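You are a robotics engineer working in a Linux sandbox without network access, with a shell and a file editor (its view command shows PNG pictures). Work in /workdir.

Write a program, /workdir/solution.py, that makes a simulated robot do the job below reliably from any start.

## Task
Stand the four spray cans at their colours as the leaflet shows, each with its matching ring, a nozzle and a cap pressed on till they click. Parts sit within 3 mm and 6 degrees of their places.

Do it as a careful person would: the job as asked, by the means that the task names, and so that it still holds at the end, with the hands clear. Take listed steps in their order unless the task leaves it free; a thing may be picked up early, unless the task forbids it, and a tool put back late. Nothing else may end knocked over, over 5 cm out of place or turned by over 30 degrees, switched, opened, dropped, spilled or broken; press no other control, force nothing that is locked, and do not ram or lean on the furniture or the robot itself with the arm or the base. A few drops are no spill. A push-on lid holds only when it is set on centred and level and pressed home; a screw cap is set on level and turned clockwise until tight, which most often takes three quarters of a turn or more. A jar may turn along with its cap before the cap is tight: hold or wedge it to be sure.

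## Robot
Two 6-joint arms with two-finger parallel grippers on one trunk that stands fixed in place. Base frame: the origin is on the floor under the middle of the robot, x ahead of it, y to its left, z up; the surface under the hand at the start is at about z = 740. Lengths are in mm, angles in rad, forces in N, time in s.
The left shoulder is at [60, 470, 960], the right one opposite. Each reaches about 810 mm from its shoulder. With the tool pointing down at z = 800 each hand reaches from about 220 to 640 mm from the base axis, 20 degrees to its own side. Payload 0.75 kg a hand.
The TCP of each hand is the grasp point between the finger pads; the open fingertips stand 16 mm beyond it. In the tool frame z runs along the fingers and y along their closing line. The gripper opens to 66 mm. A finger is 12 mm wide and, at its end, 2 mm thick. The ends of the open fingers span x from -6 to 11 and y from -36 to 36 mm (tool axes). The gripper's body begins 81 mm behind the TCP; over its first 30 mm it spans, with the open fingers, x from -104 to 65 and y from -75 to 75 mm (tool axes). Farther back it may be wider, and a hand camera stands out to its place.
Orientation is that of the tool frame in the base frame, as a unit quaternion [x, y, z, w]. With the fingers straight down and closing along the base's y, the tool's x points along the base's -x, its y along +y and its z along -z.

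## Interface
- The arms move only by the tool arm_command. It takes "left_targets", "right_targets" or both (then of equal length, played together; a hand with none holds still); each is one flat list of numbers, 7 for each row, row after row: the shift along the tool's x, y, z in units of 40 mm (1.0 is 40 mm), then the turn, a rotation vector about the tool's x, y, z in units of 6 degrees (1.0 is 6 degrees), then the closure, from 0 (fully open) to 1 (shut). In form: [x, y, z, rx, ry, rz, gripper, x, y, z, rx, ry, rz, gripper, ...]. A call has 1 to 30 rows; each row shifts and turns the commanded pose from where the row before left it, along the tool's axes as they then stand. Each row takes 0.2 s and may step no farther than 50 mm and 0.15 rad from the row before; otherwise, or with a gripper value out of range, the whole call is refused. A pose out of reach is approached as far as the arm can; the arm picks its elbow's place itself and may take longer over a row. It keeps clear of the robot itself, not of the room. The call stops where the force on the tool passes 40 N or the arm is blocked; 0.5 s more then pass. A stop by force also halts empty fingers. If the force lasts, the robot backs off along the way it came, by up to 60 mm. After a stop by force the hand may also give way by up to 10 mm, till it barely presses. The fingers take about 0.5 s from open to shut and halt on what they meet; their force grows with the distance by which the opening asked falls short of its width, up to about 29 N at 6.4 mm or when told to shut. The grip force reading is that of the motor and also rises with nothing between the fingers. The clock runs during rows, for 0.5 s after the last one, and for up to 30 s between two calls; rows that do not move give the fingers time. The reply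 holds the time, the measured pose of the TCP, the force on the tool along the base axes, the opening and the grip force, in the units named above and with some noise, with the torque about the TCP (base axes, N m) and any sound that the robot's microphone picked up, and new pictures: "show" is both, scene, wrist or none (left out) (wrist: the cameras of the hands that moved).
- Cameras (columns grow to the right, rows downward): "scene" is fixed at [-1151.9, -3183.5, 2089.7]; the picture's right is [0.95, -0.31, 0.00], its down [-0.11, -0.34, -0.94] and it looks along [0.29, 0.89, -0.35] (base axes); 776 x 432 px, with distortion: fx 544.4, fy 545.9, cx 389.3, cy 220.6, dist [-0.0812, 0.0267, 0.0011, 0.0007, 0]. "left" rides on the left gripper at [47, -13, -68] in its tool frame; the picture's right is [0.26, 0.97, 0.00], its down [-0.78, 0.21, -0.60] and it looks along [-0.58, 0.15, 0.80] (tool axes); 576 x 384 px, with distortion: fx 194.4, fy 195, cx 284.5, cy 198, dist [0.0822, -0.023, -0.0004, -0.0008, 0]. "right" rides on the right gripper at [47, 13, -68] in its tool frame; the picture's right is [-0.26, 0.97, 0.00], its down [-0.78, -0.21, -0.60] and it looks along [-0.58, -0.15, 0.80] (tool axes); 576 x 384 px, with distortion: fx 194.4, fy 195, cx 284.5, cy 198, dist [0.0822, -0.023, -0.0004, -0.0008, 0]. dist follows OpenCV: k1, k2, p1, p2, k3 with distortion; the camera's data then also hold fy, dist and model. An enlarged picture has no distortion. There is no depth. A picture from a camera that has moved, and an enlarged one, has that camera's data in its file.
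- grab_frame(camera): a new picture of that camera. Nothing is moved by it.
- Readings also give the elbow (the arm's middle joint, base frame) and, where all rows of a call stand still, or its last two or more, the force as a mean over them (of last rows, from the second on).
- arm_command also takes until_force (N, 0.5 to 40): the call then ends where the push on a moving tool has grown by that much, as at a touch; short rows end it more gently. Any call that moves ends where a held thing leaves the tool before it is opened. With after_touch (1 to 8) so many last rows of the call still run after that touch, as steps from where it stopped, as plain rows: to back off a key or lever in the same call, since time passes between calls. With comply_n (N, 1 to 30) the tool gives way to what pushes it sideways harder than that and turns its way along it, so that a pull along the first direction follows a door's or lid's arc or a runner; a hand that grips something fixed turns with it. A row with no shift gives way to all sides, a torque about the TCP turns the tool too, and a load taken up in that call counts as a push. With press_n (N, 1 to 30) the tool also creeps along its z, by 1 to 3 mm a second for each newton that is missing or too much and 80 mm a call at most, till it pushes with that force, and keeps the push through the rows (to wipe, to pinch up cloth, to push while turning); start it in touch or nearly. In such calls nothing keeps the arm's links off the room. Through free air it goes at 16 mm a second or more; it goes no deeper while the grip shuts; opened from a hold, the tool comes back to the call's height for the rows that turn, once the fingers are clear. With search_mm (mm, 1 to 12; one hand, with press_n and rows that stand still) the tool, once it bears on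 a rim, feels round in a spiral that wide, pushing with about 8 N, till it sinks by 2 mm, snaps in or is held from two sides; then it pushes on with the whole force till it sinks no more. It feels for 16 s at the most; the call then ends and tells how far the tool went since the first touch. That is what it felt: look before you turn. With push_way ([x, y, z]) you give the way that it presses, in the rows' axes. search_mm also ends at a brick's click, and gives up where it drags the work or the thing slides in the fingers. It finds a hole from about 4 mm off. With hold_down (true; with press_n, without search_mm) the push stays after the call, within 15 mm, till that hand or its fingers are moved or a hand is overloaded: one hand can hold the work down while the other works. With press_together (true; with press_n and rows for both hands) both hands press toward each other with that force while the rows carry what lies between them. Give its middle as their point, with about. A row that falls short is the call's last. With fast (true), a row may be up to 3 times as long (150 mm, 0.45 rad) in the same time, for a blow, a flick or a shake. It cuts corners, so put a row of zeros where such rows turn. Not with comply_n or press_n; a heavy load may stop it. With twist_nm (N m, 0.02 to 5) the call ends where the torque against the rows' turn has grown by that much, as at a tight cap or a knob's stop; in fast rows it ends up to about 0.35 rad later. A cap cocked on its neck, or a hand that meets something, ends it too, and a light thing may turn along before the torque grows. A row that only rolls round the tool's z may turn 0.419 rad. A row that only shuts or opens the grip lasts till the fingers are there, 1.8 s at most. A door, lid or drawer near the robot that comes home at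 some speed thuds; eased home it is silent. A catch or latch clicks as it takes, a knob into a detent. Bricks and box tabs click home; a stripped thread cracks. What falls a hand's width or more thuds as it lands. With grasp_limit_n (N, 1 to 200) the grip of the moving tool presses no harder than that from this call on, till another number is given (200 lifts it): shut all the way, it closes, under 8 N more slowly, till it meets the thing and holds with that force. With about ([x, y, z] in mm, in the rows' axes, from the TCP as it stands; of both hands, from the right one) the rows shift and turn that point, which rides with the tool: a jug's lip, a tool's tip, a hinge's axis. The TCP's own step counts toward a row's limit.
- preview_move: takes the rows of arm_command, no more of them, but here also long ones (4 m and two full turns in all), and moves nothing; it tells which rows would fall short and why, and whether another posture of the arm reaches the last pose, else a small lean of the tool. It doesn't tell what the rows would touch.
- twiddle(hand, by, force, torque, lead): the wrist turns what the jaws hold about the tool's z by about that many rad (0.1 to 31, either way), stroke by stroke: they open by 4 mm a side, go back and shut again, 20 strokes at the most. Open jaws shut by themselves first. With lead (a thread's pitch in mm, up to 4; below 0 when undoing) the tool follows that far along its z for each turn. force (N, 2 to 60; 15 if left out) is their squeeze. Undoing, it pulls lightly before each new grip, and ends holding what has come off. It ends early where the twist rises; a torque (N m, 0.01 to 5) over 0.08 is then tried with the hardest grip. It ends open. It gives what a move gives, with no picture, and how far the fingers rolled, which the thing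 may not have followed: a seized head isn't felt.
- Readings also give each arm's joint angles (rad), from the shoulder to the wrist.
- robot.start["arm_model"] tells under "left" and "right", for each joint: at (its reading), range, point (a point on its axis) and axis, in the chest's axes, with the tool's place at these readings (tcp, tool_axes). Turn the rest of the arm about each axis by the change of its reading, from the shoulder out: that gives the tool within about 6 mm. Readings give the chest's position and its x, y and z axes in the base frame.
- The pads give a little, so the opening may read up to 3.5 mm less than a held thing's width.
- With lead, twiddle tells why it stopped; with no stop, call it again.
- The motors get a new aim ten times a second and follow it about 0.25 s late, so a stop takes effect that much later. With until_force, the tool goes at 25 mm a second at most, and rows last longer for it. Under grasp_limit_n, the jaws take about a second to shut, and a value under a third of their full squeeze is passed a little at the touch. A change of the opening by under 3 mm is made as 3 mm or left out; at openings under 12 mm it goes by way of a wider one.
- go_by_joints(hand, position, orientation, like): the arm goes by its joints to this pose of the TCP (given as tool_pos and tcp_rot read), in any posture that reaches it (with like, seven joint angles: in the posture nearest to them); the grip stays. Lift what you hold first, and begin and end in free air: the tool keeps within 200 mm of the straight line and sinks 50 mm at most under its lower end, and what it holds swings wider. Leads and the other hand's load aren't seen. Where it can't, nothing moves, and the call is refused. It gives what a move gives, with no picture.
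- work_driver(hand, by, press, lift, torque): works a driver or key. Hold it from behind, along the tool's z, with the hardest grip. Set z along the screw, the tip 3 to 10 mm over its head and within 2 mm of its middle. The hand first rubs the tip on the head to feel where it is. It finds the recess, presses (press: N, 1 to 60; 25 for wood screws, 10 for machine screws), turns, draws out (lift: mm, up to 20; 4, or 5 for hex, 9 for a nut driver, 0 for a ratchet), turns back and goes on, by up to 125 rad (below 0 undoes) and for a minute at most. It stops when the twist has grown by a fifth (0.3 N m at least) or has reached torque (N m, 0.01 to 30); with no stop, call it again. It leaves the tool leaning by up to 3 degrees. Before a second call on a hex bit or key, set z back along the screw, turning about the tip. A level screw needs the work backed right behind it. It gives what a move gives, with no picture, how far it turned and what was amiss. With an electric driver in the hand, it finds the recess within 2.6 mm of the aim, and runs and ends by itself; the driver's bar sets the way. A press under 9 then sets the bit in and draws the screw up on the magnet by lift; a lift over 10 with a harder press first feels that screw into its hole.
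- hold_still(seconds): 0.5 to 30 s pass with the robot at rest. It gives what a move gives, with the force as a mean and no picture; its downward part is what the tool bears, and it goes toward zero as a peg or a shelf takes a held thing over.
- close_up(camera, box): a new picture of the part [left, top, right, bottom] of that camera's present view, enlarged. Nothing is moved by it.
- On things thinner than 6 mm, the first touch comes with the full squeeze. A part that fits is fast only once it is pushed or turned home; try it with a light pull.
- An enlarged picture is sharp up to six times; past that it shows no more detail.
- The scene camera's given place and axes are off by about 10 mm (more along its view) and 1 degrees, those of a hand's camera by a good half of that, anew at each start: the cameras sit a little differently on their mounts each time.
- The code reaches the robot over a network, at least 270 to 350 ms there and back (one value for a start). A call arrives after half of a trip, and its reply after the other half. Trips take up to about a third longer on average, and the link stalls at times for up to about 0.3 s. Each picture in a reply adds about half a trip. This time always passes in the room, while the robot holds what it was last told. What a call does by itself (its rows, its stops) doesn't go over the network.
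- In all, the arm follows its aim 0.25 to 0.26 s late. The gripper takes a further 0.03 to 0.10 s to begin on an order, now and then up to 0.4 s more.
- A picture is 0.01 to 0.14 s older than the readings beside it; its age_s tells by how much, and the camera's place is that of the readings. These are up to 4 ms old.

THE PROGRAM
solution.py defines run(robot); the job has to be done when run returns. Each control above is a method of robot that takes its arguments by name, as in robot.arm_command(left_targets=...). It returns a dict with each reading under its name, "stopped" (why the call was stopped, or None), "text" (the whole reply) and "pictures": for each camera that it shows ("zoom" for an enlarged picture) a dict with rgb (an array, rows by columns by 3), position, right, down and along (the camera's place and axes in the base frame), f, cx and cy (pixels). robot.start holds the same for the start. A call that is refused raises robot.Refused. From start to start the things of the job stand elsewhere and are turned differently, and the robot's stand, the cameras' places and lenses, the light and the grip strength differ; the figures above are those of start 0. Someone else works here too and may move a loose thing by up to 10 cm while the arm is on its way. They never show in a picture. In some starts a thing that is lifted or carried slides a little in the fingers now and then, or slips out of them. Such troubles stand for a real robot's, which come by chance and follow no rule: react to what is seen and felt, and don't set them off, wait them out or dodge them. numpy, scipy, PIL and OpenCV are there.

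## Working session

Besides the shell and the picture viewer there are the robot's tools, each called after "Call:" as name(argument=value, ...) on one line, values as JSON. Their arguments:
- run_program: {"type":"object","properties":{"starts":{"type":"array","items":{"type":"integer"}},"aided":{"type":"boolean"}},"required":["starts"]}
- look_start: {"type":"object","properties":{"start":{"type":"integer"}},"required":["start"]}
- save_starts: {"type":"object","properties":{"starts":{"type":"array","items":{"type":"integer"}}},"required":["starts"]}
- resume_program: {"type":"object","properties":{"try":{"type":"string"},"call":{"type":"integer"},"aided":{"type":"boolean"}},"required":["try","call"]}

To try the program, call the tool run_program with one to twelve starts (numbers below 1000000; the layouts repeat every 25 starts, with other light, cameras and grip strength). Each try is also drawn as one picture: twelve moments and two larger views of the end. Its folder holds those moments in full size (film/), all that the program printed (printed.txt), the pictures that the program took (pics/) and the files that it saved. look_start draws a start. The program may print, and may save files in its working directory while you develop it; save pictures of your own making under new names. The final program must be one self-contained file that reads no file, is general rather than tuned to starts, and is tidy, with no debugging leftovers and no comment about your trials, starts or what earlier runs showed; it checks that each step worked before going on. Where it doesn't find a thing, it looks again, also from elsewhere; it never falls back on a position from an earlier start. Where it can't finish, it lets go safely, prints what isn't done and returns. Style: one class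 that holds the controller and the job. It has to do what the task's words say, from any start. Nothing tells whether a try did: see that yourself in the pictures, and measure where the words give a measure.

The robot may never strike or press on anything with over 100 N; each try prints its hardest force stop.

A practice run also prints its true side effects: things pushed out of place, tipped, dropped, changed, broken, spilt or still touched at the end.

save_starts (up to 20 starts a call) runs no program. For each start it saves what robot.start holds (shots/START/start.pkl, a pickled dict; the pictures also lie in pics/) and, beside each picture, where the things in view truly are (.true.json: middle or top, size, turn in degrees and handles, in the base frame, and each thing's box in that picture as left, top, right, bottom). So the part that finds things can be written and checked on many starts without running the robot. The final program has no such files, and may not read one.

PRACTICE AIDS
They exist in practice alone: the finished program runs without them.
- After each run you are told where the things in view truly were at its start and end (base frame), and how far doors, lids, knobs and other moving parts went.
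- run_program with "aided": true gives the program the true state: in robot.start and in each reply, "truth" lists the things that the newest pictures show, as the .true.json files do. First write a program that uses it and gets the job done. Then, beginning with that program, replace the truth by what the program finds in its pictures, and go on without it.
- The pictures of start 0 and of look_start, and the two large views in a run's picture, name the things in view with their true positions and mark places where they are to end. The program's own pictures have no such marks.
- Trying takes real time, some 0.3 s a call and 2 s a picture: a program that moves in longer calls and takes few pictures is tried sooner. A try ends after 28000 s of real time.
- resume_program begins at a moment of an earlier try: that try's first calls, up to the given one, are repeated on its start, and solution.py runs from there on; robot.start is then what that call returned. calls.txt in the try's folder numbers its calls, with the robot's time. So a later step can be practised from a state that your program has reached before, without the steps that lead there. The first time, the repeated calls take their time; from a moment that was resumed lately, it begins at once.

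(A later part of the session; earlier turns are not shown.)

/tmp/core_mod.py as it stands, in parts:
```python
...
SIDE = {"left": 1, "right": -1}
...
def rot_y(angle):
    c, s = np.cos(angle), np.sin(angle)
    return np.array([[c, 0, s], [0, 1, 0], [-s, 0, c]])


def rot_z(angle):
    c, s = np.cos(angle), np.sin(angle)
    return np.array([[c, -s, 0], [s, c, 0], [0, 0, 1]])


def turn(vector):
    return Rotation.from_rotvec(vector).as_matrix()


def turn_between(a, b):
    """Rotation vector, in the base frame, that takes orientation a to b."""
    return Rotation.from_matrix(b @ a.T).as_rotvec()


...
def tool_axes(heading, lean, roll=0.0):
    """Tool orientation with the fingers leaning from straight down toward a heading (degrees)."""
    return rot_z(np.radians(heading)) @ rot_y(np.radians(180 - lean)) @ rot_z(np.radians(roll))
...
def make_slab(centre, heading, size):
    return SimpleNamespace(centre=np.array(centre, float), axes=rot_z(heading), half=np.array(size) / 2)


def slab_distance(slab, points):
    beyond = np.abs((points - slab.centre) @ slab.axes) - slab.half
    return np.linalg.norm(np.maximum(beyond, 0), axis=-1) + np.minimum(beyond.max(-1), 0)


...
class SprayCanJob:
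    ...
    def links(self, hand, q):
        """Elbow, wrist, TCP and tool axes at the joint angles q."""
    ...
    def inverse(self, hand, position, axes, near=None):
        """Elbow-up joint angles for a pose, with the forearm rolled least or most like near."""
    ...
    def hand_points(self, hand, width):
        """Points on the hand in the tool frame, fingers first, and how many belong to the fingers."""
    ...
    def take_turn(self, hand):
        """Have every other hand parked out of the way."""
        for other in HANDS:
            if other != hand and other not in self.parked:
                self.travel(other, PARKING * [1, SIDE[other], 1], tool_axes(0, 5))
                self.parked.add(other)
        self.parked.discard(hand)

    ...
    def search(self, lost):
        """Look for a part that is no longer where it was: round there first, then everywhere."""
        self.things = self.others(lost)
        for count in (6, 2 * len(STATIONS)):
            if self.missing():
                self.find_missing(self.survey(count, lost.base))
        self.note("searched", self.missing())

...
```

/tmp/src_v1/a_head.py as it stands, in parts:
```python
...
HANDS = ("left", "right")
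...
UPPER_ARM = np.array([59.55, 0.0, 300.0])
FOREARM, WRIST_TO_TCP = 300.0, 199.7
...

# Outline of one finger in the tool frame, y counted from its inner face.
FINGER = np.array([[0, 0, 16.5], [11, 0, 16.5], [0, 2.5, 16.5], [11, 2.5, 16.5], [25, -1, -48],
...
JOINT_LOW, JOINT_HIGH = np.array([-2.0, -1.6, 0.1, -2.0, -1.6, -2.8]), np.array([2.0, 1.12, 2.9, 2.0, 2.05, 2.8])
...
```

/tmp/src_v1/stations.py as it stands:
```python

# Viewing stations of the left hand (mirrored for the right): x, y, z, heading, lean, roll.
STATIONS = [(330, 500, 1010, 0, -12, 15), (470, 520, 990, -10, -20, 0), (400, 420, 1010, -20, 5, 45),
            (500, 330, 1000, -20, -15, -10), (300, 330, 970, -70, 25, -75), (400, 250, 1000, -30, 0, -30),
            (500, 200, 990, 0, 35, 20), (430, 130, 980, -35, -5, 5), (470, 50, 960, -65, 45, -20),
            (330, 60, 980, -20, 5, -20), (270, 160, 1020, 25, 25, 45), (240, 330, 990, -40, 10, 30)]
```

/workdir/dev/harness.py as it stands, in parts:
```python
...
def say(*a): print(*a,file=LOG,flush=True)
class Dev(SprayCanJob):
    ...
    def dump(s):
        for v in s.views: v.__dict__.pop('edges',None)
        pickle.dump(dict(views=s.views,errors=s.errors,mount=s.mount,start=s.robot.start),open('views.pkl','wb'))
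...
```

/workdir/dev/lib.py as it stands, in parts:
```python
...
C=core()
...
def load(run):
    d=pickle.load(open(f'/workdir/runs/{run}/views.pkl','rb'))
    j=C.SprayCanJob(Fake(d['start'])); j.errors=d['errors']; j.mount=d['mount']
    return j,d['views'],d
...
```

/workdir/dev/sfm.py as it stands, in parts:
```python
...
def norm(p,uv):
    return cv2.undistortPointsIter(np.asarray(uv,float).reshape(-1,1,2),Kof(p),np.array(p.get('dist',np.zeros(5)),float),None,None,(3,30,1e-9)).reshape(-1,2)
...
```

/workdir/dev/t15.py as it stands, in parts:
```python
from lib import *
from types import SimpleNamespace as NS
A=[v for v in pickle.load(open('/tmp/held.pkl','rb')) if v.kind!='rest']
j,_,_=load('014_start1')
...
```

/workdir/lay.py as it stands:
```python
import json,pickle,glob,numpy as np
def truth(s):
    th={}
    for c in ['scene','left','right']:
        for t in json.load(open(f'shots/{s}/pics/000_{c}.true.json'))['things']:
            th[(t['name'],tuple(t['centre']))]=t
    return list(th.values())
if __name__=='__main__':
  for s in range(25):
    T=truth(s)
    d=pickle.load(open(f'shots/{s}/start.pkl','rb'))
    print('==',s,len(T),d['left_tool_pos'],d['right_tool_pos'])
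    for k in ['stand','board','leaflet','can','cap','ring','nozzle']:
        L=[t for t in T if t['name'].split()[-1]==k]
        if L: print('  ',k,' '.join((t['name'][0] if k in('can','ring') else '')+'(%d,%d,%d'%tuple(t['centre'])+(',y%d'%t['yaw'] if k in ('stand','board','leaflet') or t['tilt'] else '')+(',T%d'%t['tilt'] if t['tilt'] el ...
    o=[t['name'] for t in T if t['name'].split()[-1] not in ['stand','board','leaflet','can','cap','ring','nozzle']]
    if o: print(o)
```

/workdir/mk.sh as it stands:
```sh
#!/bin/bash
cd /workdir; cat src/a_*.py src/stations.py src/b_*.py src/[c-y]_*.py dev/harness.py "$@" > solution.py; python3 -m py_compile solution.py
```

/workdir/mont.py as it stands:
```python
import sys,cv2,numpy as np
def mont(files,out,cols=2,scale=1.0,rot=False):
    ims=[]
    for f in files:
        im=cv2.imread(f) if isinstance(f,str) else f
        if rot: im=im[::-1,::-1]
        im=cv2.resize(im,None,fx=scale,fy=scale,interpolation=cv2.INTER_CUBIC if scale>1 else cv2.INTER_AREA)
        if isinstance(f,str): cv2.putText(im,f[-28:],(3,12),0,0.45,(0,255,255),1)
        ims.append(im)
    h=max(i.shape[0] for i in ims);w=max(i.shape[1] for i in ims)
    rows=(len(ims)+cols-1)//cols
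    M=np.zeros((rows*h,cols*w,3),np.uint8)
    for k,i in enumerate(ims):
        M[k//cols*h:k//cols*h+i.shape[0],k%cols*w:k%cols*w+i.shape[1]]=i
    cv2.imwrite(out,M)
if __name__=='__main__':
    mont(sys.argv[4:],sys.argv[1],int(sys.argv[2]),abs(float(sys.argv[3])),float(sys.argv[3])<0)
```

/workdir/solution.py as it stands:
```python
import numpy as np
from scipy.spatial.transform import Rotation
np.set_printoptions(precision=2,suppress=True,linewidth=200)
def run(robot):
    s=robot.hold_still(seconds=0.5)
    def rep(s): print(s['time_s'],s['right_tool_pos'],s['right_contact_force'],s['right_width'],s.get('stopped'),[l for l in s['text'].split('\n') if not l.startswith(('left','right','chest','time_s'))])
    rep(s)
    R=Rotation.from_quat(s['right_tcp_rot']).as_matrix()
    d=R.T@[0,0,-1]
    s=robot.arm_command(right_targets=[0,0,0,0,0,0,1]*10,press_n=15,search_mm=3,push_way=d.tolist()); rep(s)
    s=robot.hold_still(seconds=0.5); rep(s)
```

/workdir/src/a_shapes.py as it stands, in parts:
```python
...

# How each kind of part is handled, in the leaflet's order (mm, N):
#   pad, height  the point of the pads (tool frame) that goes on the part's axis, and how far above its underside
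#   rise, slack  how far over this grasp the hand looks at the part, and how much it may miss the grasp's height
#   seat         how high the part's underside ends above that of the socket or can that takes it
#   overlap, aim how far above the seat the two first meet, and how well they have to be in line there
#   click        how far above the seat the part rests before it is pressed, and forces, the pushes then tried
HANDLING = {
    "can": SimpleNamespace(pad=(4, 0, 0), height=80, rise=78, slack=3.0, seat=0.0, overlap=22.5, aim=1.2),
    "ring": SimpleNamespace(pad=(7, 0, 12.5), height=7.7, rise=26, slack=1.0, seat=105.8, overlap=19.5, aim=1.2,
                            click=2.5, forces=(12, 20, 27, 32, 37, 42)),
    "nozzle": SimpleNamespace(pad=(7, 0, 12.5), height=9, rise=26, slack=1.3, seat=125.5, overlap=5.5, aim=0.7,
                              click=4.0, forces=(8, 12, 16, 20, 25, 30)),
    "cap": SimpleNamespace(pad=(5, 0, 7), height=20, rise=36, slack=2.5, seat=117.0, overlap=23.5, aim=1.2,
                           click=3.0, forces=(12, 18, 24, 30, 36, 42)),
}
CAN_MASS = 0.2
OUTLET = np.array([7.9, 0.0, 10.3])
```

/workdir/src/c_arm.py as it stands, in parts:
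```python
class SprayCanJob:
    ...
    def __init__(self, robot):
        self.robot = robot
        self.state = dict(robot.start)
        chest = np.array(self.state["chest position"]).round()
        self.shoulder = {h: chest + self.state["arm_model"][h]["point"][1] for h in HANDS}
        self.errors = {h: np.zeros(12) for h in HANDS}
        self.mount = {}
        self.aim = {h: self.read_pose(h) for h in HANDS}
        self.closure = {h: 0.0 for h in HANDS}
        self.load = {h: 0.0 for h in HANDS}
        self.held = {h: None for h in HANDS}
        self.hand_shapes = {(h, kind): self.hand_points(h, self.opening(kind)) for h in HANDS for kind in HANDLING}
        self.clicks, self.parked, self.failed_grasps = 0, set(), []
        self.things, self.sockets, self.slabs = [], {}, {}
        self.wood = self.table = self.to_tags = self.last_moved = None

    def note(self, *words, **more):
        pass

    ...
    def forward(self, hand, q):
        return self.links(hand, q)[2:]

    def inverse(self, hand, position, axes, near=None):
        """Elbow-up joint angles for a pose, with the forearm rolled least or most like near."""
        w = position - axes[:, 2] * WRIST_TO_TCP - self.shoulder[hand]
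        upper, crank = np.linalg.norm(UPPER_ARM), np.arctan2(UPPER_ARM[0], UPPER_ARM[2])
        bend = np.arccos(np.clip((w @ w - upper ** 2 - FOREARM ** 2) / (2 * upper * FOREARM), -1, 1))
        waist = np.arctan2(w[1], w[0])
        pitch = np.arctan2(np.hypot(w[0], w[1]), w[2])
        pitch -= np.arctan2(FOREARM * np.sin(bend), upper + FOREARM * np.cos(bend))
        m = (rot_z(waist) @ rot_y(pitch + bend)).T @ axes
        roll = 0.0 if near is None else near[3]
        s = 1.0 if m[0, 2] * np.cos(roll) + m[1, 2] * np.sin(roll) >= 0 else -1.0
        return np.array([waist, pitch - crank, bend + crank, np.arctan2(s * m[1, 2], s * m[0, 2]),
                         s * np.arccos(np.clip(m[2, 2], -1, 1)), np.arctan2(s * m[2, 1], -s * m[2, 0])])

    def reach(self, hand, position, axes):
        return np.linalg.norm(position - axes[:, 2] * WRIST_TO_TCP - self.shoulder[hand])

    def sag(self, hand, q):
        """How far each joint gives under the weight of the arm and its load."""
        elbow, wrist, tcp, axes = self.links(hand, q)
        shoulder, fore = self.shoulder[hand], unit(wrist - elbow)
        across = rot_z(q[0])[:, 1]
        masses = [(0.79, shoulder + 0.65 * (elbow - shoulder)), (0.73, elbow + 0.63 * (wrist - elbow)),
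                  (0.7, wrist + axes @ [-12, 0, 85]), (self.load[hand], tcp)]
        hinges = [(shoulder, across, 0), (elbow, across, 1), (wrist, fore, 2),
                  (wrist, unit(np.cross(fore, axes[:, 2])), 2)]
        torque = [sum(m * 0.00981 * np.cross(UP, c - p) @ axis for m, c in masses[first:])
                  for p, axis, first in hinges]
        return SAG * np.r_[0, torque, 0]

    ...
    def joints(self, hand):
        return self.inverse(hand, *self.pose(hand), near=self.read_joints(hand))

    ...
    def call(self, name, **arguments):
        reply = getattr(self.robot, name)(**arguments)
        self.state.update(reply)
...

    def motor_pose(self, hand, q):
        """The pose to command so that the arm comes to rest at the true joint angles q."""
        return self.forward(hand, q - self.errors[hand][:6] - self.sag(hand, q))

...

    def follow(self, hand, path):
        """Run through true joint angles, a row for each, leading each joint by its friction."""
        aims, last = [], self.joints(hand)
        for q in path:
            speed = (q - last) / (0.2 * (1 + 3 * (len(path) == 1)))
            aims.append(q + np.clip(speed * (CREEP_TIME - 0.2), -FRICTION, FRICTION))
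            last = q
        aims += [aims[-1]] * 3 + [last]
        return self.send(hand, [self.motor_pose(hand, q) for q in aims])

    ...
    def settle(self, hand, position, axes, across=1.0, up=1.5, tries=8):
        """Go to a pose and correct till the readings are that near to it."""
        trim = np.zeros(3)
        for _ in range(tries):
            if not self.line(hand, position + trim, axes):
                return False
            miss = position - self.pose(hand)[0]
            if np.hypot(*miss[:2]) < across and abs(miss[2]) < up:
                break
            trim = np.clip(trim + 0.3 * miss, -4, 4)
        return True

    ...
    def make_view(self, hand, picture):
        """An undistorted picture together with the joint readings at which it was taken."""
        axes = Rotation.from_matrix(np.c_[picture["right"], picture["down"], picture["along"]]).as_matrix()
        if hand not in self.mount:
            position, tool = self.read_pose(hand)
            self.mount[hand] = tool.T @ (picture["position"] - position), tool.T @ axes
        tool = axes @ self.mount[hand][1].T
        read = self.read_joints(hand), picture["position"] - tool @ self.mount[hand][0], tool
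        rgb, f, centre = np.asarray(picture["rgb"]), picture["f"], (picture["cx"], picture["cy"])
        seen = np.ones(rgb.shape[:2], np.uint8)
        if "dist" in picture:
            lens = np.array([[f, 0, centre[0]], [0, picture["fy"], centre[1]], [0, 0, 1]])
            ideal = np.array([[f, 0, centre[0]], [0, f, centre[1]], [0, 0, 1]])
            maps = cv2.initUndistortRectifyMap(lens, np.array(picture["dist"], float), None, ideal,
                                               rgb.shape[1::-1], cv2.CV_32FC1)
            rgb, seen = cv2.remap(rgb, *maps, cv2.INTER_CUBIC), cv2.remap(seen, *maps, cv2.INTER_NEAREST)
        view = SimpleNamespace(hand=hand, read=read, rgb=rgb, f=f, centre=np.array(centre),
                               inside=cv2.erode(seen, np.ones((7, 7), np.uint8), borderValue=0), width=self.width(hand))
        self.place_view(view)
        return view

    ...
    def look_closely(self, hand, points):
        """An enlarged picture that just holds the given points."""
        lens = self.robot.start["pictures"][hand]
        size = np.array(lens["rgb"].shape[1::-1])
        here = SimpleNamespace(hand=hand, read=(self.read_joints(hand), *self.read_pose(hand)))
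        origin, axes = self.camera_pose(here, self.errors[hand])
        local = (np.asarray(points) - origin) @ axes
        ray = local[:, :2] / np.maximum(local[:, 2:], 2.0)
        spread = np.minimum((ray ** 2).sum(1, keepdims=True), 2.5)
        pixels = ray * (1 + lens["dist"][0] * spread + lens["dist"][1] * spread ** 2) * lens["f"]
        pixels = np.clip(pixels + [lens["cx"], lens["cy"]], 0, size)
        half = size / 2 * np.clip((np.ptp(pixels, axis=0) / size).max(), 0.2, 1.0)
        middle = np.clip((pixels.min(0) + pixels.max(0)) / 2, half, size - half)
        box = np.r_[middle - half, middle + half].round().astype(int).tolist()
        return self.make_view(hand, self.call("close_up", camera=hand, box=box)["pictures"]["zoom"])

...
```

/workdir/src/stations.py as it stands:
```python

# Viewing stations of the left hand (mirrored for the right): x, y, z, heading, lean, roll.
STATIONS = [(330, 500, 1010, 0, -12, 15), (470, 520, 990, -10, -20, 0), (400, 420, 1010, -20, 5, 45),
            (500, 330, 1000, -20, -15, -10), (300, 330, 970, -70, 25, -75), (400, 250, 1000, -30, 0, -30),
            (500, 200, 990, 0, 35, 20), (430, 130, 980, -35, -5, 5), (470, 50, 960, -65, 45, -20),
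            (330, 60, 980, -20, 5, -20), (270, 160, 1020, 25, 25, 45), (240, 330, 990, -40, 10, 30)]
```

```bash
cd /workdir && grep -n -E "robot's body|blocked" runs/01[34]_*/log.txt | cut -c1-230; grep -n -B6 -A3 -m1 "robot's body" $(grep -l "robot's body" runs/01[34]_*/log.txt) | cut -c1-200 | head -60
```

```text
runs/014_start10/log.txt:88:   ! 153 go_by_joints ['stopped (right hand): the arm was blocked; the commanded pose is now the measured one']
runs/014_start10/log.txt:89:   ! STOPPED 153 go_by_joints stopped (right hand): the arm was blocked; the commanded pose is now the measured one
runs/014_start10/log.txt:147:   ! 326 go_by_joints ['stopped (right hand): the arm was blocked; the commanded pose is now the measured one']
runs/014_start10/log.txt:148:   ! STOPPED 326 go_by_joints stopped (right hand): the arm was blocked; the commanded pose is now the measured one
runs/014_start3/log.txt:546:   ! 847 arm_command ["left hand out of reach, approached as far as the arm can: row 17 (row 17: the arm would meet the robot's body; short by 12.0 mm and 0.035 rad)"]
runs/014_start6/log.txt:185:   ! 299 arm_command ["right hand out of reach, approached as far as the arm can: row 4 (row 4: the arm would meet the robot's body; short by 5.0 mm and 0.017 rad)"]
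runs/014_start6/log.txt:186:   ! 300 arm_command ["right hand out of reach, approached as far as the arm can: row 1 (row 1: the arm would meet the robot's body; short by 8.0 mm and 0.0 rad)"]
runs/014_start6/log.txt:187:   ! 301 arm_command ["right hand out of reach, approached as far as the arm can: row 1 (row 1: the arm would meet the robot's body; short by 8.0 mm and 0.017 rad)"]
runs/014_start6/log.txt:188:   ! 302 arm_command ["right hand out of reach, approached as far as the arm can: row 1 (row 1: the arm would meet the robot's body; short by 8.0 mm and 0.017 rad)"]
runs/014_start6/log.txt:189:   ! 303 arm_command ["right hand out of reach, approached as far as the arm can: row 1 (row 1: the arm would meet the robot's body; short by 8.0 mm and 0.017 rad)"]
runs/014_start6/log.txt:190:   ! 304 arm_command ["right hand out of reach, approached as far as the arm can: row 1 (row 1: the arm would meet the robot's body; short by 7.0 mm and 0.0 rad)"]
runs/014_start6/log.txt:191:   ! 305 arm_command ["right hand out of reach, approached as far as the arm can: row 1 (row 1: the arm would meet the robot's body; short by 7.0 mm and 0.017 rad)"]
runs/014_start6/log.txt:192:   ! 306 arm_command ["right hand out of reach, approached as far as the arm can: row 1 (row 1: the arm would meet the robot's body; short by 7.0 mm and 0.017 rad)"]
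runs/014_start6/log.txt:193:   ! 307 arm_command ["right hand out of reach, approached as far as the arm can: row 1 (row 1: the arm would meet the robot's body; short by 7.0 mm and 0.017 rad)"]
runs/014_start3/log.txt-540-   truth black safety cap [732.0, 0.0, 762.0] tilt 111 yaw 91.0
runs/014_start3/log.txt-541-   truth black safety cap [588.0, -96.0, 890.0] tilt 0 yaw -14.0
runs/014_start3/log.txt-542-   truth black safety cap [579.0, -19.0, 773.0] tilt 0 yaw -152.0
runs/014_start3/log.txt-543-   truth black safety cap [585.0, 64.0, 890.0] tilt 0 yaw -178.0
runs/014_start3/log.txt-544-[843 t1511] PLAN cap blue 4.18 left 50 0 150 [169.98 263.93 754.75] [400.    40.   747.39] False 
runs/014_start3/log.txt-545-[846 t1518] REFUSED swing [-0.8   0.51  2.03 -0.28  1.27 -0.25] 
runs/014_start3/log.txt:546:   ! 847 arm_command ["left hand out of reach, approached as far as the arm can: row 17 (row 17: the arm would meet the robot's body; short by 12.0 mm and 0.035 rad)"]
runs/014_start3/log.txt-547-[848 t1523] locate cap 0.09 [ 9.43 -6.3  -2.44] [ 0.98 -0.22  0.  ] v160
runs/014_start3/log.txt-548-[848 t1523] pick gone 
runs/014_start3/log.txt-549-[861 t1538] found? cap None [190. 278.] 0.37 [178.98 282.12 758.37] [ 0.94 -0.34  0.  ] 
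--
runs/014_start6/log.txt-179-[292 t496] seated [-0.05 -0.03 -0.21] 
runs/014_start6/log.txt-180-   truth red spray can [450.0, 171.0, 823.0] tilt 0 yaw 94.0
runs/014_start6/log.txt-181-   truth red colour ring [450.0, 171.0, 870.0] tilt 0 yaw -91.0
runs/014_start6/log.txt-182-[292 t496] PLAN nozzle green 6.45 right 25 230 230 [256.68  13.92 745.18] [450.85   4.   880.68] True 
runs/014_start6/log.txt-183-[298 t505] locate nozzle 0.87 [ 2.54  1.68 -1.39] [0. 0. 1.] v57
runs/014_start6/log.txt-184-[298 t505] outlet 0.26 21.0 
runs/014_start6/log.txt:185:   ! 299 arm_command ["right hand out of reach, approached as far as the arm can: row 4 (row 4: the arm would meet the robot's body; short by 5.0 mm and 0.017 rad)"]
runs/014_start6/log.txt-186-   ! 300 arm_command ["right hand out of reach, approached as far as the arm can: row 1 (row 1: the arm would meet the robot's body; short by 8.0 mm and 0.0 rad)"]
runs/014_start6/log.txt-187-   ! 301 arm_command ["right hand out of reach, approached as far as the arm can: row 1 (row 1: the arm would meet the robot's body; short by 8.0 mm and 0.017 rad)"]
runs/014_start6/log.txt-188-   ! 302 arm_command ["right hand out of reach, approached as far as the arm can: row 1 (row 1: the arm would meet the robot's body; short by 8.0 mm and 0.017 rad)"]
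```

```bash
cd /workdir && cat > dev/e5.py <<'EOF'
def experiment(j):
    import re
    out=[]
    for hand in HANDS:
      s=SIDE[hand]
      j.take_turn(hand)
      for z in (775,860,980):
        for lean in (0,25,50):
          for heading in (0,-40,-80,40):
            ax=tool_axes(s*heading,lean)
            p0=np.array([400,s*150,z+0.])
            q=j.inverse(hand,p0,ax)
            here,facing=j.aim[hand]
            for y in (-80,0,80,160,260):
              if hand=='right' and (z!=775 or y not in (0,160)): continue
              if z!=775 and heading in (40,-80): continue
              pts=[np.array([400,s*max(y,100),z+0.]),np.array([330,s*y,z+0.]),np.array([60,s*y,z+0.])]
              rows=[];p,A=here,facing
              for P in pts:
                rows+=list(np.r_[A.T@(P-p)/40,A.T@turn_between(A,ax)/np.radians(6),0]);p,A=P,ax
              try: t=j.robot.preview_move(**{hand+'_targets':[float(x) for x in rows]})['text']
              except Exception as e: t='EXC '+str(e)
              out.append((hand,z,lean,heading,y,t))
    pickle.dump(out,open('probe.pkl','wb'))
    for o in out[:4]: say(o)
EOF
./mk.sh dev/e5.py
```

```text
(no output)
```

Call:
run_program(starts=[6], aided=true)

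```text
start 6: the program ran to its end; ended at 51 s after 146 calls; force stops 0; side effects: none; picture: runs/017_start6/film.png
truly, at the start (base frame, mm): can stand middle [440.0, 50.0, 764.0], turned -90.0 degrees; red spray can middle [304.0, 248.0, 813.0], turned 104.0 degrees; yellow spray can middle [449.0, 540.0, 766.0], turned -1.0 degrees; green spray can middle [453.0, 262.0, 813.0], turned -172.0 degrees; blue spray can middle [349.0, 428.0, 813.0], turned -150.0 degrees; red colour ring middle [335.0, 9.0, 754.0], turned -90.0 degrees; black safety cap middle [293.0, -225.0, 763.0], turned 23.0 degrees; yellow colour ring middle [335.0, 175.0, 754.0], turned -90.0 degrees; black safety cap middle [405.0, -271.0, 763.0], turned -136.0 degrees; green colour ring middle [324.0, -67.0, 754.0], turned -36.0 degrees; black safety cap middle [433.0, -169.0, 763.0], turned 110.0 degrees; blue colour ring middle [335.0, 92.0, 754.0], turned -90.0 degrees; black safety cap middle [440.0, -356.0, 759.0], turned -21.0 degrees; custom can board middle [370.0, 50.0, 744.0], turned -90.0 degrees; custom can leaflet middle [664.0, 70.0, 873.0], turned -89.0 degrees
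truly, at the end (base frame, mm): can stand middle [440.0, 50.0, 764.0], turned -90.0 degrees; red spray can middle [304.0, 248.0, 813.0], turned 104.0 degrees; yellow spray can middle [449.0, 540.0, 766.0], turned -1.0 degrees; green spray can middle [453.0, 262.0, 813.0], turned -172.0 degrees; blue spray can middle [349.0, 428.0, 813.0], turned -150.0 degrees; red colour ring middle [335.0, 9.0, 754.0], turned -90.0 degrees; black safety cap middle [293.0, -225.0, 763.0], turned 23.0 degrees; yellow colour ring middle [335.0, 175.0, 754.0], turned -90.0 degrees; black safety cap middle [405.0, -271.0, 763.0], turned -136.0 degrees; green colour ring middle [324.0, -67.0, 754.0], turned -36.0 degrees; black safety cap middle [433.0, -169.0, 763.0], turned 110.0 degrees; blue colour ring middle [335.0, 92.0, 754.0], turned -90.0 degrees; black safety cap middle [440.0, -356.0, 759.0], turned -21.0 degrees
stacks {'red': 0, 'yellow': 0, 'green': 0, 'blue': 0} cpu 1
```

```bash
cd /workdir && cut -c1-700 runs/017_start6/log.txt | head -8
```

```text
('left', 775, 0, 0, -80, 'left hand would fall short: row 2, 3 (row 2: joint 2 at its end (1 is at the shoulder); short by 17.0 mm and 0.0 rad; no clear posture reaches the last pose from here)')
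('left', 775, 0, 0, 0, "left hand would fall short: row 3 (row 3: the arm would meet the robot's body; short by 142.0 mm and 0.0 rad; no clear posture reaches the last pose from here)")
('left', 775, 0, 0, 80, "left hand would fall short: row 3 (row 3: the arm would meet the robot's body; short by 143.0 mm and 0.0 rad; no clear posture reaches the last pose from here)")
('left', 775, 0, 0, 160, "left hand would fall short: row 3 (row 3: the arm would meet the robot's body; short by 143.0 mm and 0.0 rad; no clear posture reaches the last pose from here)")
```

```bash
cd /workdir && cat > /tmp/p.py <<'EOF'
import pickle,re,sys
sys.path.insert(0,'/workdir/dev')
from lib import *
j,V,d=load('014_start6')
for hand,z,lean,heading,y,t in pickle.load(open('runs/017_start6/probe.pkl','rb')):
    m=re.search(r"row 3: the arm would meet the robot's body; short by ([\d.]+)",t)
    if m:
        s=C.SIDE[hand]; p=np.array([60+float(m[1]),s*y,z]); ax=C.tool_axes(s*heading,lean)
        q=j.inverse(hand,p,ax); e,w,_,_=j.links(hand,q)
        pts=p+j.hand_points(hand,66)[0]@ax.T
        k=pts[:,0].argmin()
        print(hand[0],z,lean,heading,y,'tcp x',p[0].round(),'wrist',w.round(),'min hand',pts[k].round(),'elbow',e.round())
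    else: print(hand[0],z,lean,heading,y,t[27:90])
EOF
python3 /tmp/p.py | grep -v "joint" | head -90
```

```text
l 775 0 0 0 tcp x 202.0 wrist [202.  -0. 975.] min hand [134. -28. 835.] elbow [ 131.  237. 1145.]
l 775 0 0 80 tcp x 203.0 wrist [203.  80. 975.] min hand [135.  52. 835.] elbow [ 130.  278. 1188.]
l 775 0 0 160 tcp x 203.0 wrist [203. 160. 975.] min hand [135. 132. 835.] elbow [ 129.  320. 1217.]
l 775 0 0 260 tcp x 204.0 wrist [204. 260. 975.] min hand [136. 232. 835.] elbow [ 127.  372. 1242.]
l 775 0 -40 0 tcp x 234.0 wrist [234.  -0. 975.] min hand [162.   8. 886.] elbow [ 146.  236. 1137.]
l 775 0 -40 80 tcp x 235.0 wrist [235.  80. 975.] min hand [163.  88. 886.] elbow [ 146.  278. 1182.]
l 775 0 -40 160 tcp x 234.0 wrist [234. 160. 975.] min hand [162. 168. 886.] elbow [ 144.  319. 1213.]
l 775 0 -40 260 tcp x 235.0 wrist [235. 260. 975.] min hand [163. 268. 886.] elbow [ 142.  371. 1237.]
l 775 0 -80 0 tcp x 238.0 wrist [238.  -0. 975.] min hand [159.  17. 850.] elbow [ 148.  236. 1136.]
l 775 0 -80 80 tcp x 238.0 wrist [238.  80. 975.] min hand [159.  97. 850.] elbow [ 148.  278. 1181.]
l 775 0 -80 160 tcp x 238.0 wrist [238. 160. 975.] min hand [159. 177. 850.] elbow [ 146.  319. 1212.]
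l 775 0 -80 260 tcp x 238.0 wrist [238. 260. 975.] min hand [159. 277. 850.] elbow [ 144.  371. 1237.]
l 775 0 40 0 tcp x 234.0 wrist [234.  -0. 975.] min hand [162.  -8. 886.] elbow [ 146.  236. 1137.]
l 775 0 40 80 tcp x 235.0 wrist [235.  80. 975.] min hand [163.  72. 886.] elbow [ 146.  278. 1182.]
l 775 0 40 160 tcp x 234.0 wrist [234. 160. 975.] min hand [162. 152. 886.] elbow [ 144.  319. 1213.]
l 775 0 40 260 tcp x 235.0 wrist [235. 260. 975.] min hand [163. 252. 886.] elbow [ 142.  371. 1237.]
l 775 25 0 -80 tcp x 268.0 wrist [184. -80. 956.] min hand [ 129. -120.  931.] elbow [ 123.  191. 1069.]
l 775 25 0 0 tcp x 270.0 wrist [186.  -0. 956.] min hand [131. -40. 931.] elbow [ 124.  230. 1138.]
l 775 25 0 80 tcp x 269.0 wrist [185.  80. 956.] min hand [130.  40. 931.] elbow [ 124.  269. 1181.]
l 775 25 0 160 tcp x 270.0 wrist [186. 160. 956.] min hand [131. 120. 931.] elbow [ 126.  307. 1210.]
l 775 25 0 260 tcp x 268.0 wrist [184. 260. 956.] min hand [129. 220. 931.] elbow [ 128.  355. 1235.]
l 775 25 -40 -80 tcp x 258.0 wrist [193. -26. 956.] min hand [126. -21. 931.] elbow [ 128.  218. 1119.]
l 775 25 -40 0 tcp x 260.0 wrist [195.  54. 956.] min hand [128.  59. 931.] elbow [ 130.  256. 1168.]
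l 775 25 -40 80 tcp x 260.0 wrist [195. 134. 956.] min hand [128. 139. 931.] elbow [ 131.  295. 1201.]
l 775 25 -40 160 tcp x 260.0 wrist [195. 214. 956.] min hand [128. 219. 931.] elbow [ 132.  333. 1224.]
l 775 25 -40 260  row 2, 3 (row 2: the arm can't take that pose from this postur
l 775 25 -80 -80 tcp x 241.0 wrist [226.   3. 956.] min hand [154. -20. 863.] elbow [ 145.  232. 1132.]
l 775 25 -80 0 tcp x 242.0 wrist [227.  83. 956.] min hand [155.  60. 863.] elbow [ 146.  271. 1176.]
l 775 25 -80 80 tcp x 241.0 wrist [226. 163. 956.] min hand [154. 140. 863.] elbow [ 147.  310. 1205.]
l 775 25 -80 160 tcp x 241.0 wrist [226. 243. 956.] min hand [154. 220. 863.] elbow [ 149.  348. 1226.]
l 775 25 -80 260 tcp x 241.0 wrist [226. 343. 956.] min hand [154. 320. 863.] elbow [ 154.  398. 1242.]
l 775 25 40 0 tcp x 249.0 wrist [184. -54. 956.] min hand [117. -59. 931.] elbow [ 123.  204. 1096.]
l 775 25 40 80 tcp x 250.0 wrist [185.  26. 956.] min hand [118.  21. 931.] elbow [ 124.  243. 1154.]
l 775 25 40 160 tcp x 250.0 wrist [185. 106. 956.] min hand [118. 101. 931.] elbow [ 125.  281. 1192.]
l 775 25 40 260 tcp x 250.0 wrist [185. 206. 956.] min hand [118. 201. 931.] elbow [ 127.  329. 1223.]
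l 775 50 0 -80 tcp x 279.0 wrist [126. -80. 903.] min hand [  87. -120.  858.] elbow [  95.  180. 1050.]
l 775 50 0 0 tcp x 280.0 wrist [127.  -0. 903.] min hand [ 88. -40. 858.] elbow [  97.  210. 1116.]
l 775 50 0 80 tcp x 279.0 wrist [126.  80. 903.] min hand [ 87.  40. 858.] elbow [  99.  239. 1156.]
l 775 50 0 160 tcp x 298.0 wrist [145. 160. 903.] min hand [106. 120. 858.] elbow [ 116.  267. 1182.]
l 775 50 0 260 tcp x 299.0 wrist [146. 260. 903.] min hand [107. 220. 858.] elbow [ 131.  296. 1201.]
l 775 50 -40 -80 tcp x 287.0 wrist [170.  18. 903.] min hand [114.  13. 858.] elbow [ 121.  218. 1122.]
l 775 50 -40 0 tcp x 288.0 wrist [171.  98. 903.] min hand [115.  93. 858.] elbow [ 126.  248. 1160.]
l 775 50 -40 80 tcp x 287.0 wrist [170. 178. 903.] min hand [114. 173. 858.] elbow [ 133.  276. 1185.]
l 775 50 -40 160  row 1, 2, 3 (row 1: the arm can't take that pose from this pos
l 775 50 -40 260  row 1, 2, 3 (row 1: the arm can't take that pose from this pos
l 775 50 -80 -80 tcp x 262.0 wrist [235.  71. 903.] min hand [170.  10. 823.] elbow [ 160.  242. 1138.]
l 775 50 -80 0 tcp x 263.0 wrist [236. 151. 903.] min hand [171.  90. 823.] elbow [ 168.  274. 1168.]
l 775 50 -80 80 tcp x 262.0 wrist [235. 231. 903.] min hand [170. 170. 823.] elbow [ 180.  306. 1188.]
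l 775 50 -80 160 tcp x 262.0 wrist [235. 311. 903.] min hand [170. 250. 823.] elbow [ 201.  342. 1200.]
l 775 50 40 80 tcp x 287.0 wrist [170. -18. 903.] min hand [114. -13. 858.] elbow [ 120.  204. 1099.]
l 775 50 40 160 tcp x 287.0 wrist [170.  62. 903.] min hand [114.  67. 858.] elbow [ 123.  234. 1144.]
l 775 50 40 260 tcp x 287.0 wrist [170. 162. 903.] min hand [114. 167. 858.] elbow [ 131.  270. 1180.]
l 860 0 0 -80  row 2 (row 2: the arm is stretched; short by 25.0 mm and 0.0 r
l 860 0 0 0 
l 860 0 0 80 
l 860 0 0 160 
l 860 0 0 260 
l 860 0 -40 -80  row 2 (row 2: the arm is stretched; short by 25.0 mm and 0.0 r
l 860 0 -40 0 
l 860 0 -40 80 
l 860 0 -40 160 
l 860 0 -40 260 
l 860 25 0 -80 
l 860 25 0 0 
l 860 25 0 80 
l 860 25 0 160 
l 860 25 0 260 
l 860 25 -40 -80 
l 860 25 -40 0 
l 860 25 -40 80 
l 860 25 -40 160 
l 860 25 -40 260 
l 860 50 0 -80 
l 860 50 0 0 
l 860 50 0 80 
l 860 50 0 160 
l 860 50 0 260 
l 860 50 -40 -80 
l 860 50 -40 0 
l 860 50 -40 80 
l 860 50 -40 160  row 1, 2 (row 1: the arm can't take that pose from this postur
l 860 50 -40 260  row 1, 2, 3 (row 1: the arm can't take that pose from this pos
l 980 0 0 -80  row 2, 3 (row 2: the arm is stretched; short by 77.0 mm and 0.
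l 980 0 0 0 
l 980 0 0 80 
l 980 0 0 160 
l 980 0 0 260 
l 980 0 -40 -80  row 2, 3 (row 2: the arm is stretched; short by 77.0 mm and 0.
l 980 0 -40 0 
l 980 0 -40 80 
```

```bash
cd /workdir && cat > /tmp/p2.py <<'EOF'
import pickle,re,sys
sys.path.insert(0,'/workdir/dev')
from lib import *
j,V,d=load('014_start6')
P=[];Q=[]
for hand,z,lean,heading,y,t in pickle.load(open('runs/017_start6/probe.pkl','rb')):
    m=re.search(r"row 3: the arm would meet the robot's body; short by ([\d.]+)",t)
    s=C.SIDE[hand]; ax=C.tool_axes(s*heading,lean)
    if m:
        p=np.array([60+float(m[1]),s*y,z]); P.append((p+j.hand_points(hand,66)[0]@ax.T,(hand[0],z,lean,heading,y)))
    elif 'short' not in t and z==860: Q.append(np.array([60,s*y,z])+j.hand_points(hand,66)[0]@ax.T)
res=[]
for X in range(-40,200,10):
  for Z in range(700,900,10):
    sl=C.make_slab([X-200,0,Z-200],0,[400,2000,400])
    dd=np.array([C.slab_distance(sl,p).min() for p,_ in P]); res.append((dd.std(),X,Z,dd.mean(),dd.min(),dd.max(),min(C.slab_distance(sl,q).min() for q in Q)))
for r in sorted(res)[:6]: print(np.round(r,1))
X,Z=sorted(res)[0][1:3]; sl=C.make_slab([X-200,0,Z-200],0,[400,2000,400])
for p,k in P:
    if k[4] in(0,160): print(k,C.slab_distance(sl,p).min().round(),end='; ')
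EOF
python3 /tmp/p2.py; python3 lay.py | grep -o -E "\(-?[0-9]+,-?[0-9]+" | tr -d '(' | cut -d, -f1 | sort -n | head -12 | tr '\n' ' '; python3 lay.py | grep -E "board|stand" | head -8;  python3 -c "
import json
for t in json.load(open('shots/6/pics/000_left.true.json'))['things']: print(t['name'],t.get('size'))" | sort -u
```

```text
[  4.3 190.  800.   -1.9 -16.    8.5  40.9]
[  4.8 180.  790.    9.3  -6.   20.3  50.9]
[  5.5 190.  810.   -6.8 -26.    2.9  30.9]
[  5.6 170.  780.   21.1   4.   33.7  60.9]
[  5.7 180.  800.    3.4 -16.   15.2  40.9]
[  6.1 190.  820.  -11.  -27.5   2.9  20.9]
('l', 775, 0, 0, 0) -5.0; ('l', 775, 0, 0, 160) -4.0; ('l', 775, 0, -40, 0) -3.0; ('l', 775, 0, -40, 160) -3.0; ('l', 775, 0, -80, 0) -3.0; ('l', 775, 0, -80, 160) -3.0; ('l', 775, 0, 40, 0) -3.0; ('l', 775, 0, 40, 160) -3.0; ('l', 775, 25, 0, 0) 1.0; ('l', 775, 25, 0, 160) 1.0; ('l', 775, 25, -40, 0) 1.0; ('l', 775, 25, -40, 160) 1.0; ('l', 775, 25, -80, 0) -2.0; ('l', 775, 25, -80, 160) -2.0; ('l', 775, 25, 40, 0) -2.0; ('l', 775, 25, 40, 160) -1.0; ('l', 775, 50, 0, 0) -16.0; ('l', 775, 50, 0, 160) -8.0; ('l', 775, 50, -40, 0) -9.0; ('l', 775, 50, -80, 0) 0.0; ('l', 775, 50, -80, 160) 0.0; ('l', 775, 50, 40, 160) 0.0; ('r', 775, 0, 0, 0) -3.0; ('r', 775, 0, 0, 160) -3.0; ('r', 775, 0, -40, 0) 1.0; ('r', 775, 0, -40, 160) 0.0; ('r', 775, 0, -80, 0) 0.0; ('r', 775, 0, -80, 160) -1.0; ('r', 775, 0, 40, 0) 1.0; ('r', 775, 0, 40, 160) 0.0; ('r', 775, 25, 0, 0) 1.0; ('r', 775, 25, 0, 160) 1.0; ('r', 775, 25, -40, 0) 1.0; ('r', 775, 25, -40, 160) 1.0; ('r', 775, 25, -80, 0) 8.0; ('r', 775, 25, -80, 160) 8.0; ('r', 775, 25, 40, 0) 1.0; ('r', 775, 25, 40, 160) 2.0; ('r', 775, 50, 0, 0) 0.0; ('r', 775, 50, 0, 160) 0.0; ('r', 775, 50, -40, 0) -6.0; ('r', 775, 50, -80, 0) 0.0; ('r', 775, 50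, -80, 160) 0.0; ('r', 775, 50, 40, 160) 0.0; 258 258 258 258 258 258 258 258 260 261 262 262    stand (550,-52,764,y-89)
   stand (490,50,764,y-90)
   stand (523,49,764,y95)
   stand (587,-47,764,y-89)
   stand (443,100,764,y-91)
   stand (541,-49,764,y-92)
   stand (440,50,764,y-90)
   board (370,50,744,y-90)
black safety cap [37.0, 37.0, 30.0]
blue colour ring [52.0, 52.0, 11.0]
blue spray can [52.0, 52.0, 131.0]
can stand [330.0, 96.0, 32.0]
custom can board [780.0, 320.0, 8.0]
custom can leaflet [420.0, 193.0, 265.0]
green colour ring [52.0, 52.0, 11.0]
green spray can [52.0, 52.0, 131.0]
red colour ring [52.0, 52.0, 11.0]
red spray can [52.0, 52.0, 131.0]
yellow colour ring [52.0, 52.0, 11.0]
yellow spray can [52.0, 52.0, 131.0]
```

```bash
cd /workdir && rm -rf /tmp/src_v2 && cp -r src /tmp/src_v2 && python3 - <<'EOF'
import re
def sub(path, old, new):
    s=open(path).read(); assert s.count(old)==1,(path,old,s.count(old)); open(path,'w').write(s.replace(old,new))
A='src/a_head.py'
sub(A,'from types import SimpleNamespace\n','from contextlib import suppress\nfrom types import SimpleNamespace\n')
s=open(A).read(); s=s[:s.index('# Outline of one finger')]
s+='''JOINT_LOW, JOINT_HIGH = np.array([-2.0, -1.6, 0.1, -2.5, -1.6, -2.8]), np.array([2.0, 1.12, 2.9, 2.5, 2.05, 2.8])
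ROBOT_FRONT, ROBOT_TOP = 190.0, 800.0
PARKING = np.array([290.0, 480.0, 1040.0])

# One finger in the tool frame, y counted from its inner face: a roomy outline, and the faces of a close one.
FINGER = np.array([[0, 0, 16.5], [11, 0, 16.5], [0, 2.5, 16.5], [11, 2.5, 16.5], [25, -1, -48],
                   [25, 26, -45], [-27, -1, -52], [-27, 24, -52], [24, 27, -64], [-27, -1, -75]], float)
FINGER_FACES = ConvexHull([[0, 0, 15.5], [10, 0, 15.5], [0, 2, 15.5], [10, 2, 15.5], [22, 3, -45], [22, 25, -45],
                           [-17, 3, -45], [-17, 24, -45], [24, 27, -64], [-24, 3, -75]]).equations
'''
open(A,'w').write(s)

S='src/a_shapes.py'
s=open(S).read(); s=s[:s.index('# How each kind of part')]
s+='''# How each kind of part is handled, in the leaflet's order (mm, N):
#   holds        points of the pads (tool frame) that may go on the part's axis, each with its height over the
#                part's underside; the first is the usual one
#   rise, slack  how far over a grasp the hand looks at the part, and how much it may miss the grasp's height
#   seat         how high the part's underside ends above that of the socket or can that takes it
#   overlap, aim how far above the seat the two first meet, and how well they have to be in line there
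#   click        how far above the seat the part rests before it is pressed, and forces, the pushes then tried
HANDLING = {
    "can": SimpleNamespace(holds=[((4, 0, 0), 80), ((5, 0, 8), 80), ((5, 0, 8), 60), ((5, 0, 8), 42), ((5, 0, 8), 97)],
                           rise=78, slack=3.0, seat=0.0, overlap=22.5, aim=1.2),
    "ring": SimpleNamespace(holds=[((7, 0, 12.5), 7.7)], rise=26, slack=1.0, seat=105.8, overlap=19.5, aim=1.2,
                            click=2.5, forces=(12, 20, 27, 32, 37, 42)),
    "nozzle": SimpleNamespace(holds=[((7, 0, 12.5), 9), ((7, 0, 13), 11.5)], rise=26, slack=1.3, seat=125.5,
                              overlap=5.5, aim=0.7, click=4.0, forces=(8, 12, 16, 20, 25, 30)),
    "cap": SimpleNamespace(holds=[((5, 0, 7), 20), ((6, 0, 11), 24)], rise=36, slack=2.5, seat=117.0, overlap=23.5,
                           aim=1.2, click=3.0, forces=(12, 18, 24, 30, 36, 42)),
}
CAN_MASS = 0.2
OUTLET = np.array([7.9, 0.0, 10.3])

# The fingers' lean from a part's axis and their heading round it (degrees); flat leans serve lying parts only.
LEANS, FLAT_LEANS = (5, 15, 25, 32, 38, 44, 50, 56, 62, 70), (80, 90, 105, 120, 132)
HEADINGS = tuple(range(0, 360, 10))
# One picture tells distance least well, so a part that does not go in is tried this much nearer or farther.
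AIM_OFFSETS = (0.0, 1.6, -1.6, 3.2, -3.2, 0.0)
'''
open(S,'w').write(s)

C='src/c_arm.py'
s=open(C).read()
a=s.index('    def inverse('); b=s.index('    def reach(')
s=s[:a]+'''    def inverse(self, hand, position, axes, near=None):
        """Elbow-up joint angles for a pose, with the forearm rolled most like near, or else the wrist most at ease."""
        w = position - axes[:, 2] * WRIST_TO_TCP - self.shoulder[hand]
        upper, crank = np.linalg.norm(UPPER_ARM), np.arctan2(UPPER_ARM[0], UPPER_ARM[2])
        bend = np.arccos(np.clip((w @ w - upper ** 2 - FOREARM ** 2) / (2 * upper * FOREARM), -1, 1))
        waist = np.arctan2(w[1], w[0])
        pitch = np.arctan2(np.hypot(w[0], w[1]), w[2])
        pitch -= np.arctan2(FOREARM * np.sin(bend), upper + FOREARM * np.cos(bend))
        m = (rot_z(waist) @ rot_y(pitch + bend)).T @ axes
        postures = [np.array([waist, pitch - crank, bend + crank, np.arctan2(s * m[1, 2], s * m[0, 2]),
                              s * np.arccos(np.clip(m[2, 2], -1, 1)), np.arctan2(s * m[2, 1], -s * m[2, 0])])
                    for s in (1, -1)]
        return min(postures, key=self.strain if near is None else lambda q: -np.cos(q[3] - near[3]))

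    @staticmethod
    def strain(q):
        """How twisted the wrist is; very large beyond the joints' ranges."""
        return 0.3 * abs(q[3]) + 0.15 * q[5] ** 2 + 0.7 * (q[4] < 0) + 1e3 * ((q < JOINT_LOW) | (q > JOINT_HIGH)).sum()

'''+s[b:]
s=s.replace('''    def sag(self, hand, q):
        """How far each joint gives under the weight of the arm and its load."""''','''    def sag(self, hand, q, load):
        """How far each joint gives under the weight of the arm and a load (kg)."""''').replace('(self.load[hand], tcp)]','(load, tcp)]')
a=s.index('    def motor_pose('); b=s.index('    def follow(')
s=s[:a]+'''    def motor_pose(self, hand, q, push=0.0):
        """The pose to command so that the arm rests at the true joint angles q, pushing down with so many newtons."""
        load = CAN_MASS if self.held[hand] and self.held[hand].kind == "can" else 0.0
        return self.forward(hand, q - self.errors[hand][:6] - self.sag(hand, q, load - push / 9.81))

    def send(self, hand, poses):
        """Command a series of motor poses, one row or more for each; False if it was stopped."""
        rows = []
        for position, axes in poses:
            here, facing = self.aim[hand]
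            shift, spin = position - here, facing.T @ turn_between(facing, axes)
            count = int(max(np.linalg.norm(shift) / 48, np.linalg.norm(spin) / 0.145)) + 1
            for i in range(count):
                step = (facing @ turn(spin * i / count)).T @ shift / count
                rows.append(np.r_[step / 40, spin / count / np.radians(6), self.closure[hand]])
            self.aim[hand] = position, axes
        for first in range(0, len(rows), 30):
            targets = {hand + "_targets": np.ravel(rows[first:first + 30]).tolist()}
            if self.call("arm_command", **targets)["stopped"]:
                return self.halted(hand)
        return True

    def go_by_joints(self, hand, q):
        position, axes = self.motor_pose(hand, q)
        s = -SIDE[hand]
        reply = self.call("go_by_joints", hand=hand, position=position.tolist(),
                          orientation=Rotation.from_matrix(axes).as_quat().tolist(),
                          like=np.insert(q * [s, 1, 1, s, 1, s], 2, 0.0).tolist())
        self.aim[hand] = position, axes
        return not reply["stopped"]

    def halted(self, hand):
        """A stop changes the commanded pose: set it anew to where the arm rests. Always False."""
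        self.aim[hand] = self.motor_pose(hand, self.joints(hand))
        with suppress(self.robot.Refused):
            self.go_by_joints(hand, self.joints(hand))
        return False

    def swing(self, hand, q):
        """Go to the true joint angles q with all joints turning evenly; False if it was stopped."""
        start = self.joints(hand)
        if start[4] * q[4] > 0:
            with suppress(self.robot.Refused):
                return self.go_by_joints(hand, q) or self.halted(hand)
        self.note("ROWS swing", start, q)
        return self.follow(hand, np.linspace(start, q, int(np.abs(q - start).max() / 0.08) + 2)[1:])

'''+s[b:]
s=s.replace('''        """Go to a pose and correct till the readings are that near to it."""
        trim = np.zeros(3)''','''        """Go to a pose and correct till the readings are that near to it; False if it stays well off."""
        trim = np.zeros(3)''').replace('''            trim = np.clip(trim + 0.3 * miss, -4, 4)
        return True''','''            trim = np.clip(trim + 0.3 * miss, -4, 4)
        return np.linalg.norm(miss) < across + up + 2''')
s=s.replace('''        self.load = {h: 0.0 for h in HANDS}\n''','')
s=s.replace('''        view = SimpleNamespace(hand=hand, read=read, rgb=rgb, f=f, centre=np.array(centre),
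                               inside=cv2.erode(seen, np.ones((7, 7), np.uint8), borderValue=0), width=self.width(hand))''','''        view = SimpleNamespace(hand=hand, read=read, rgb=rgb, f=f, centre=np.array(centre),
                               inside=cv2.erode(seen, np.ones((7, 7), np.uint8), borderValue=0),
                               width=self.width(hand) + 3 * bool(self.held[hand]))''')
s=s.replace(".max(), 0.2, 1.0)",".max(), 1 / 6, 1.0)")
open(C,'w').write(s)
EOF
grep -n "load" src/*.py | head -20; cat dev/t15.py | head -40
```

```text
src/c_arm.py:60:    def sag(self, hand, q, load):
src/c_arm.py:61:        """How far each joint gives under the weight of the arm and a load (kg)."""
src/c_arm.py:66:                  (0.7, wrist + axes @ [-12, 0, 85]), (load, tcp)]
src/c_arm.py:106:        load = CAN_MASS if self.held[hand] and self.held[hand].kind == "can" else 0.0
src/c_arm.py:107:        return self.forward(hand, q - self.errors[hand][:6] - self.sag(hand, q, load - push / 9.81))
src/g_handle.py:104:        self.held[hand], self.load[hand] = thing, CAN_MASS * (thing.kind == "can")
src/g_handle.py:134:        clicks, load, anchor = self.clicks, self.load[hand], self.pose(hand)[0]
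src/g_handle.py:137:            self.load[hand] = load - force / 9.81
src/g_handle.py:145:        self.load[hand] = load
src/g_handle.py:152:        self.load[hand], self.held[hand] = 0.0, None
from lib import *
from types import SimpleNamespace as NS
A=[v for v in pickle.load(open('/tmp/held.pkl','rb')) if v.kind!='rest']
j,_,_=load('014_start1')
def evaluate(kind,tag,wfix=None,show=False):
    E=[];ims=[]
    for v0 in A:
        if v0.kind!=kind: continue
        v=NS(**v0.__dict__); th=[NS(**t.__dict__) for t in v.things]
        t=min([t for t in th if t.kind==kind],key=lambda t:np.linalg.norm(t.base-v.tcp))
        can=min([t for t in th if t.kind=='can'],key=lambda c:np.linalg.norm((c.base-t.base)[:2]))
        stack=[x for x in th if x.done==can.done]
        if wfix: v.width=2*C.RADIUS[kind]+wfix
        j.held[v.hand]=t
        if not j.measure_held(v.hand,v): continue
        m=j.fit(stack,[v],C.freedoms(np.diag([6,6,4])),stack+[t])
        tc=[np.array(x['centre']) for x in v.truth if x['name']==can.colour+' spray can']
        tn=[np.array(x['centre']) for x in v.truth if kind in x['name'].split()[-1]]
        if not tc or not tn: continue
        tn=min(tn,key=lambda p:np.linalg.norm(p-C.middle(t)))
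        e=(C.middle(t)-can.base-[0,0,65.3])-(tn-tc[0])
        if np.abs(e).max()>8: continue
        d=C.unit((t.base-v.origin)*[1,1,0]); lean=np.degrees(np.arccos(-v.tool[2,2]))
        E.append([e@d,e@np.cross(C.UP,d),e[2],lean])
        if show and abs(e@d)>1.2: print(v.run,v.n,np.array(E[-1])); ims.append(draw(j,v,[t]))
    E=np.array(E); hi=E[:,3]>35
    print(kind,tag,len(E),'mean',E[:,:3].mean(0),'sd',E[:,:3].std(0),'max',np.abs(E[:,:3]).max(0),'| hi',E[hi,0].mean().round(2),E[hi,0].std().round(2))
    if ims: mont(ims[:6],'/tmp/m.png',3,.8)
if __name__=='__main__':
  for k in ('nozzle','ring','cap'): evaluate(k,'old')
  F=np.array([[0,0,15.5],[10,0,15.5],[0,2,15.5],[10,2,15.5],[22,3,-45],[22,25,-45],[-17,3,-45],[-17,24,-45],[24,27,-64],[-24,3,-75]],float)
  C.FINGER_FACES=C.ConvexHull(F).equations
  for k in ('nozzle','ring','cap'): evaluate(k,'finger',2)
  C.CIRCLES['nozzle']+=[(7.5,5.9),(7.5,6.4)]
  evaluate('nozzle','groove',2)
  o=C.outline; C.outline=lambda t,e,step=2: o(t,e,.8 if t.kind=='nozzle' else 2)
  evaluate('nozzle','fine',2,True)
```

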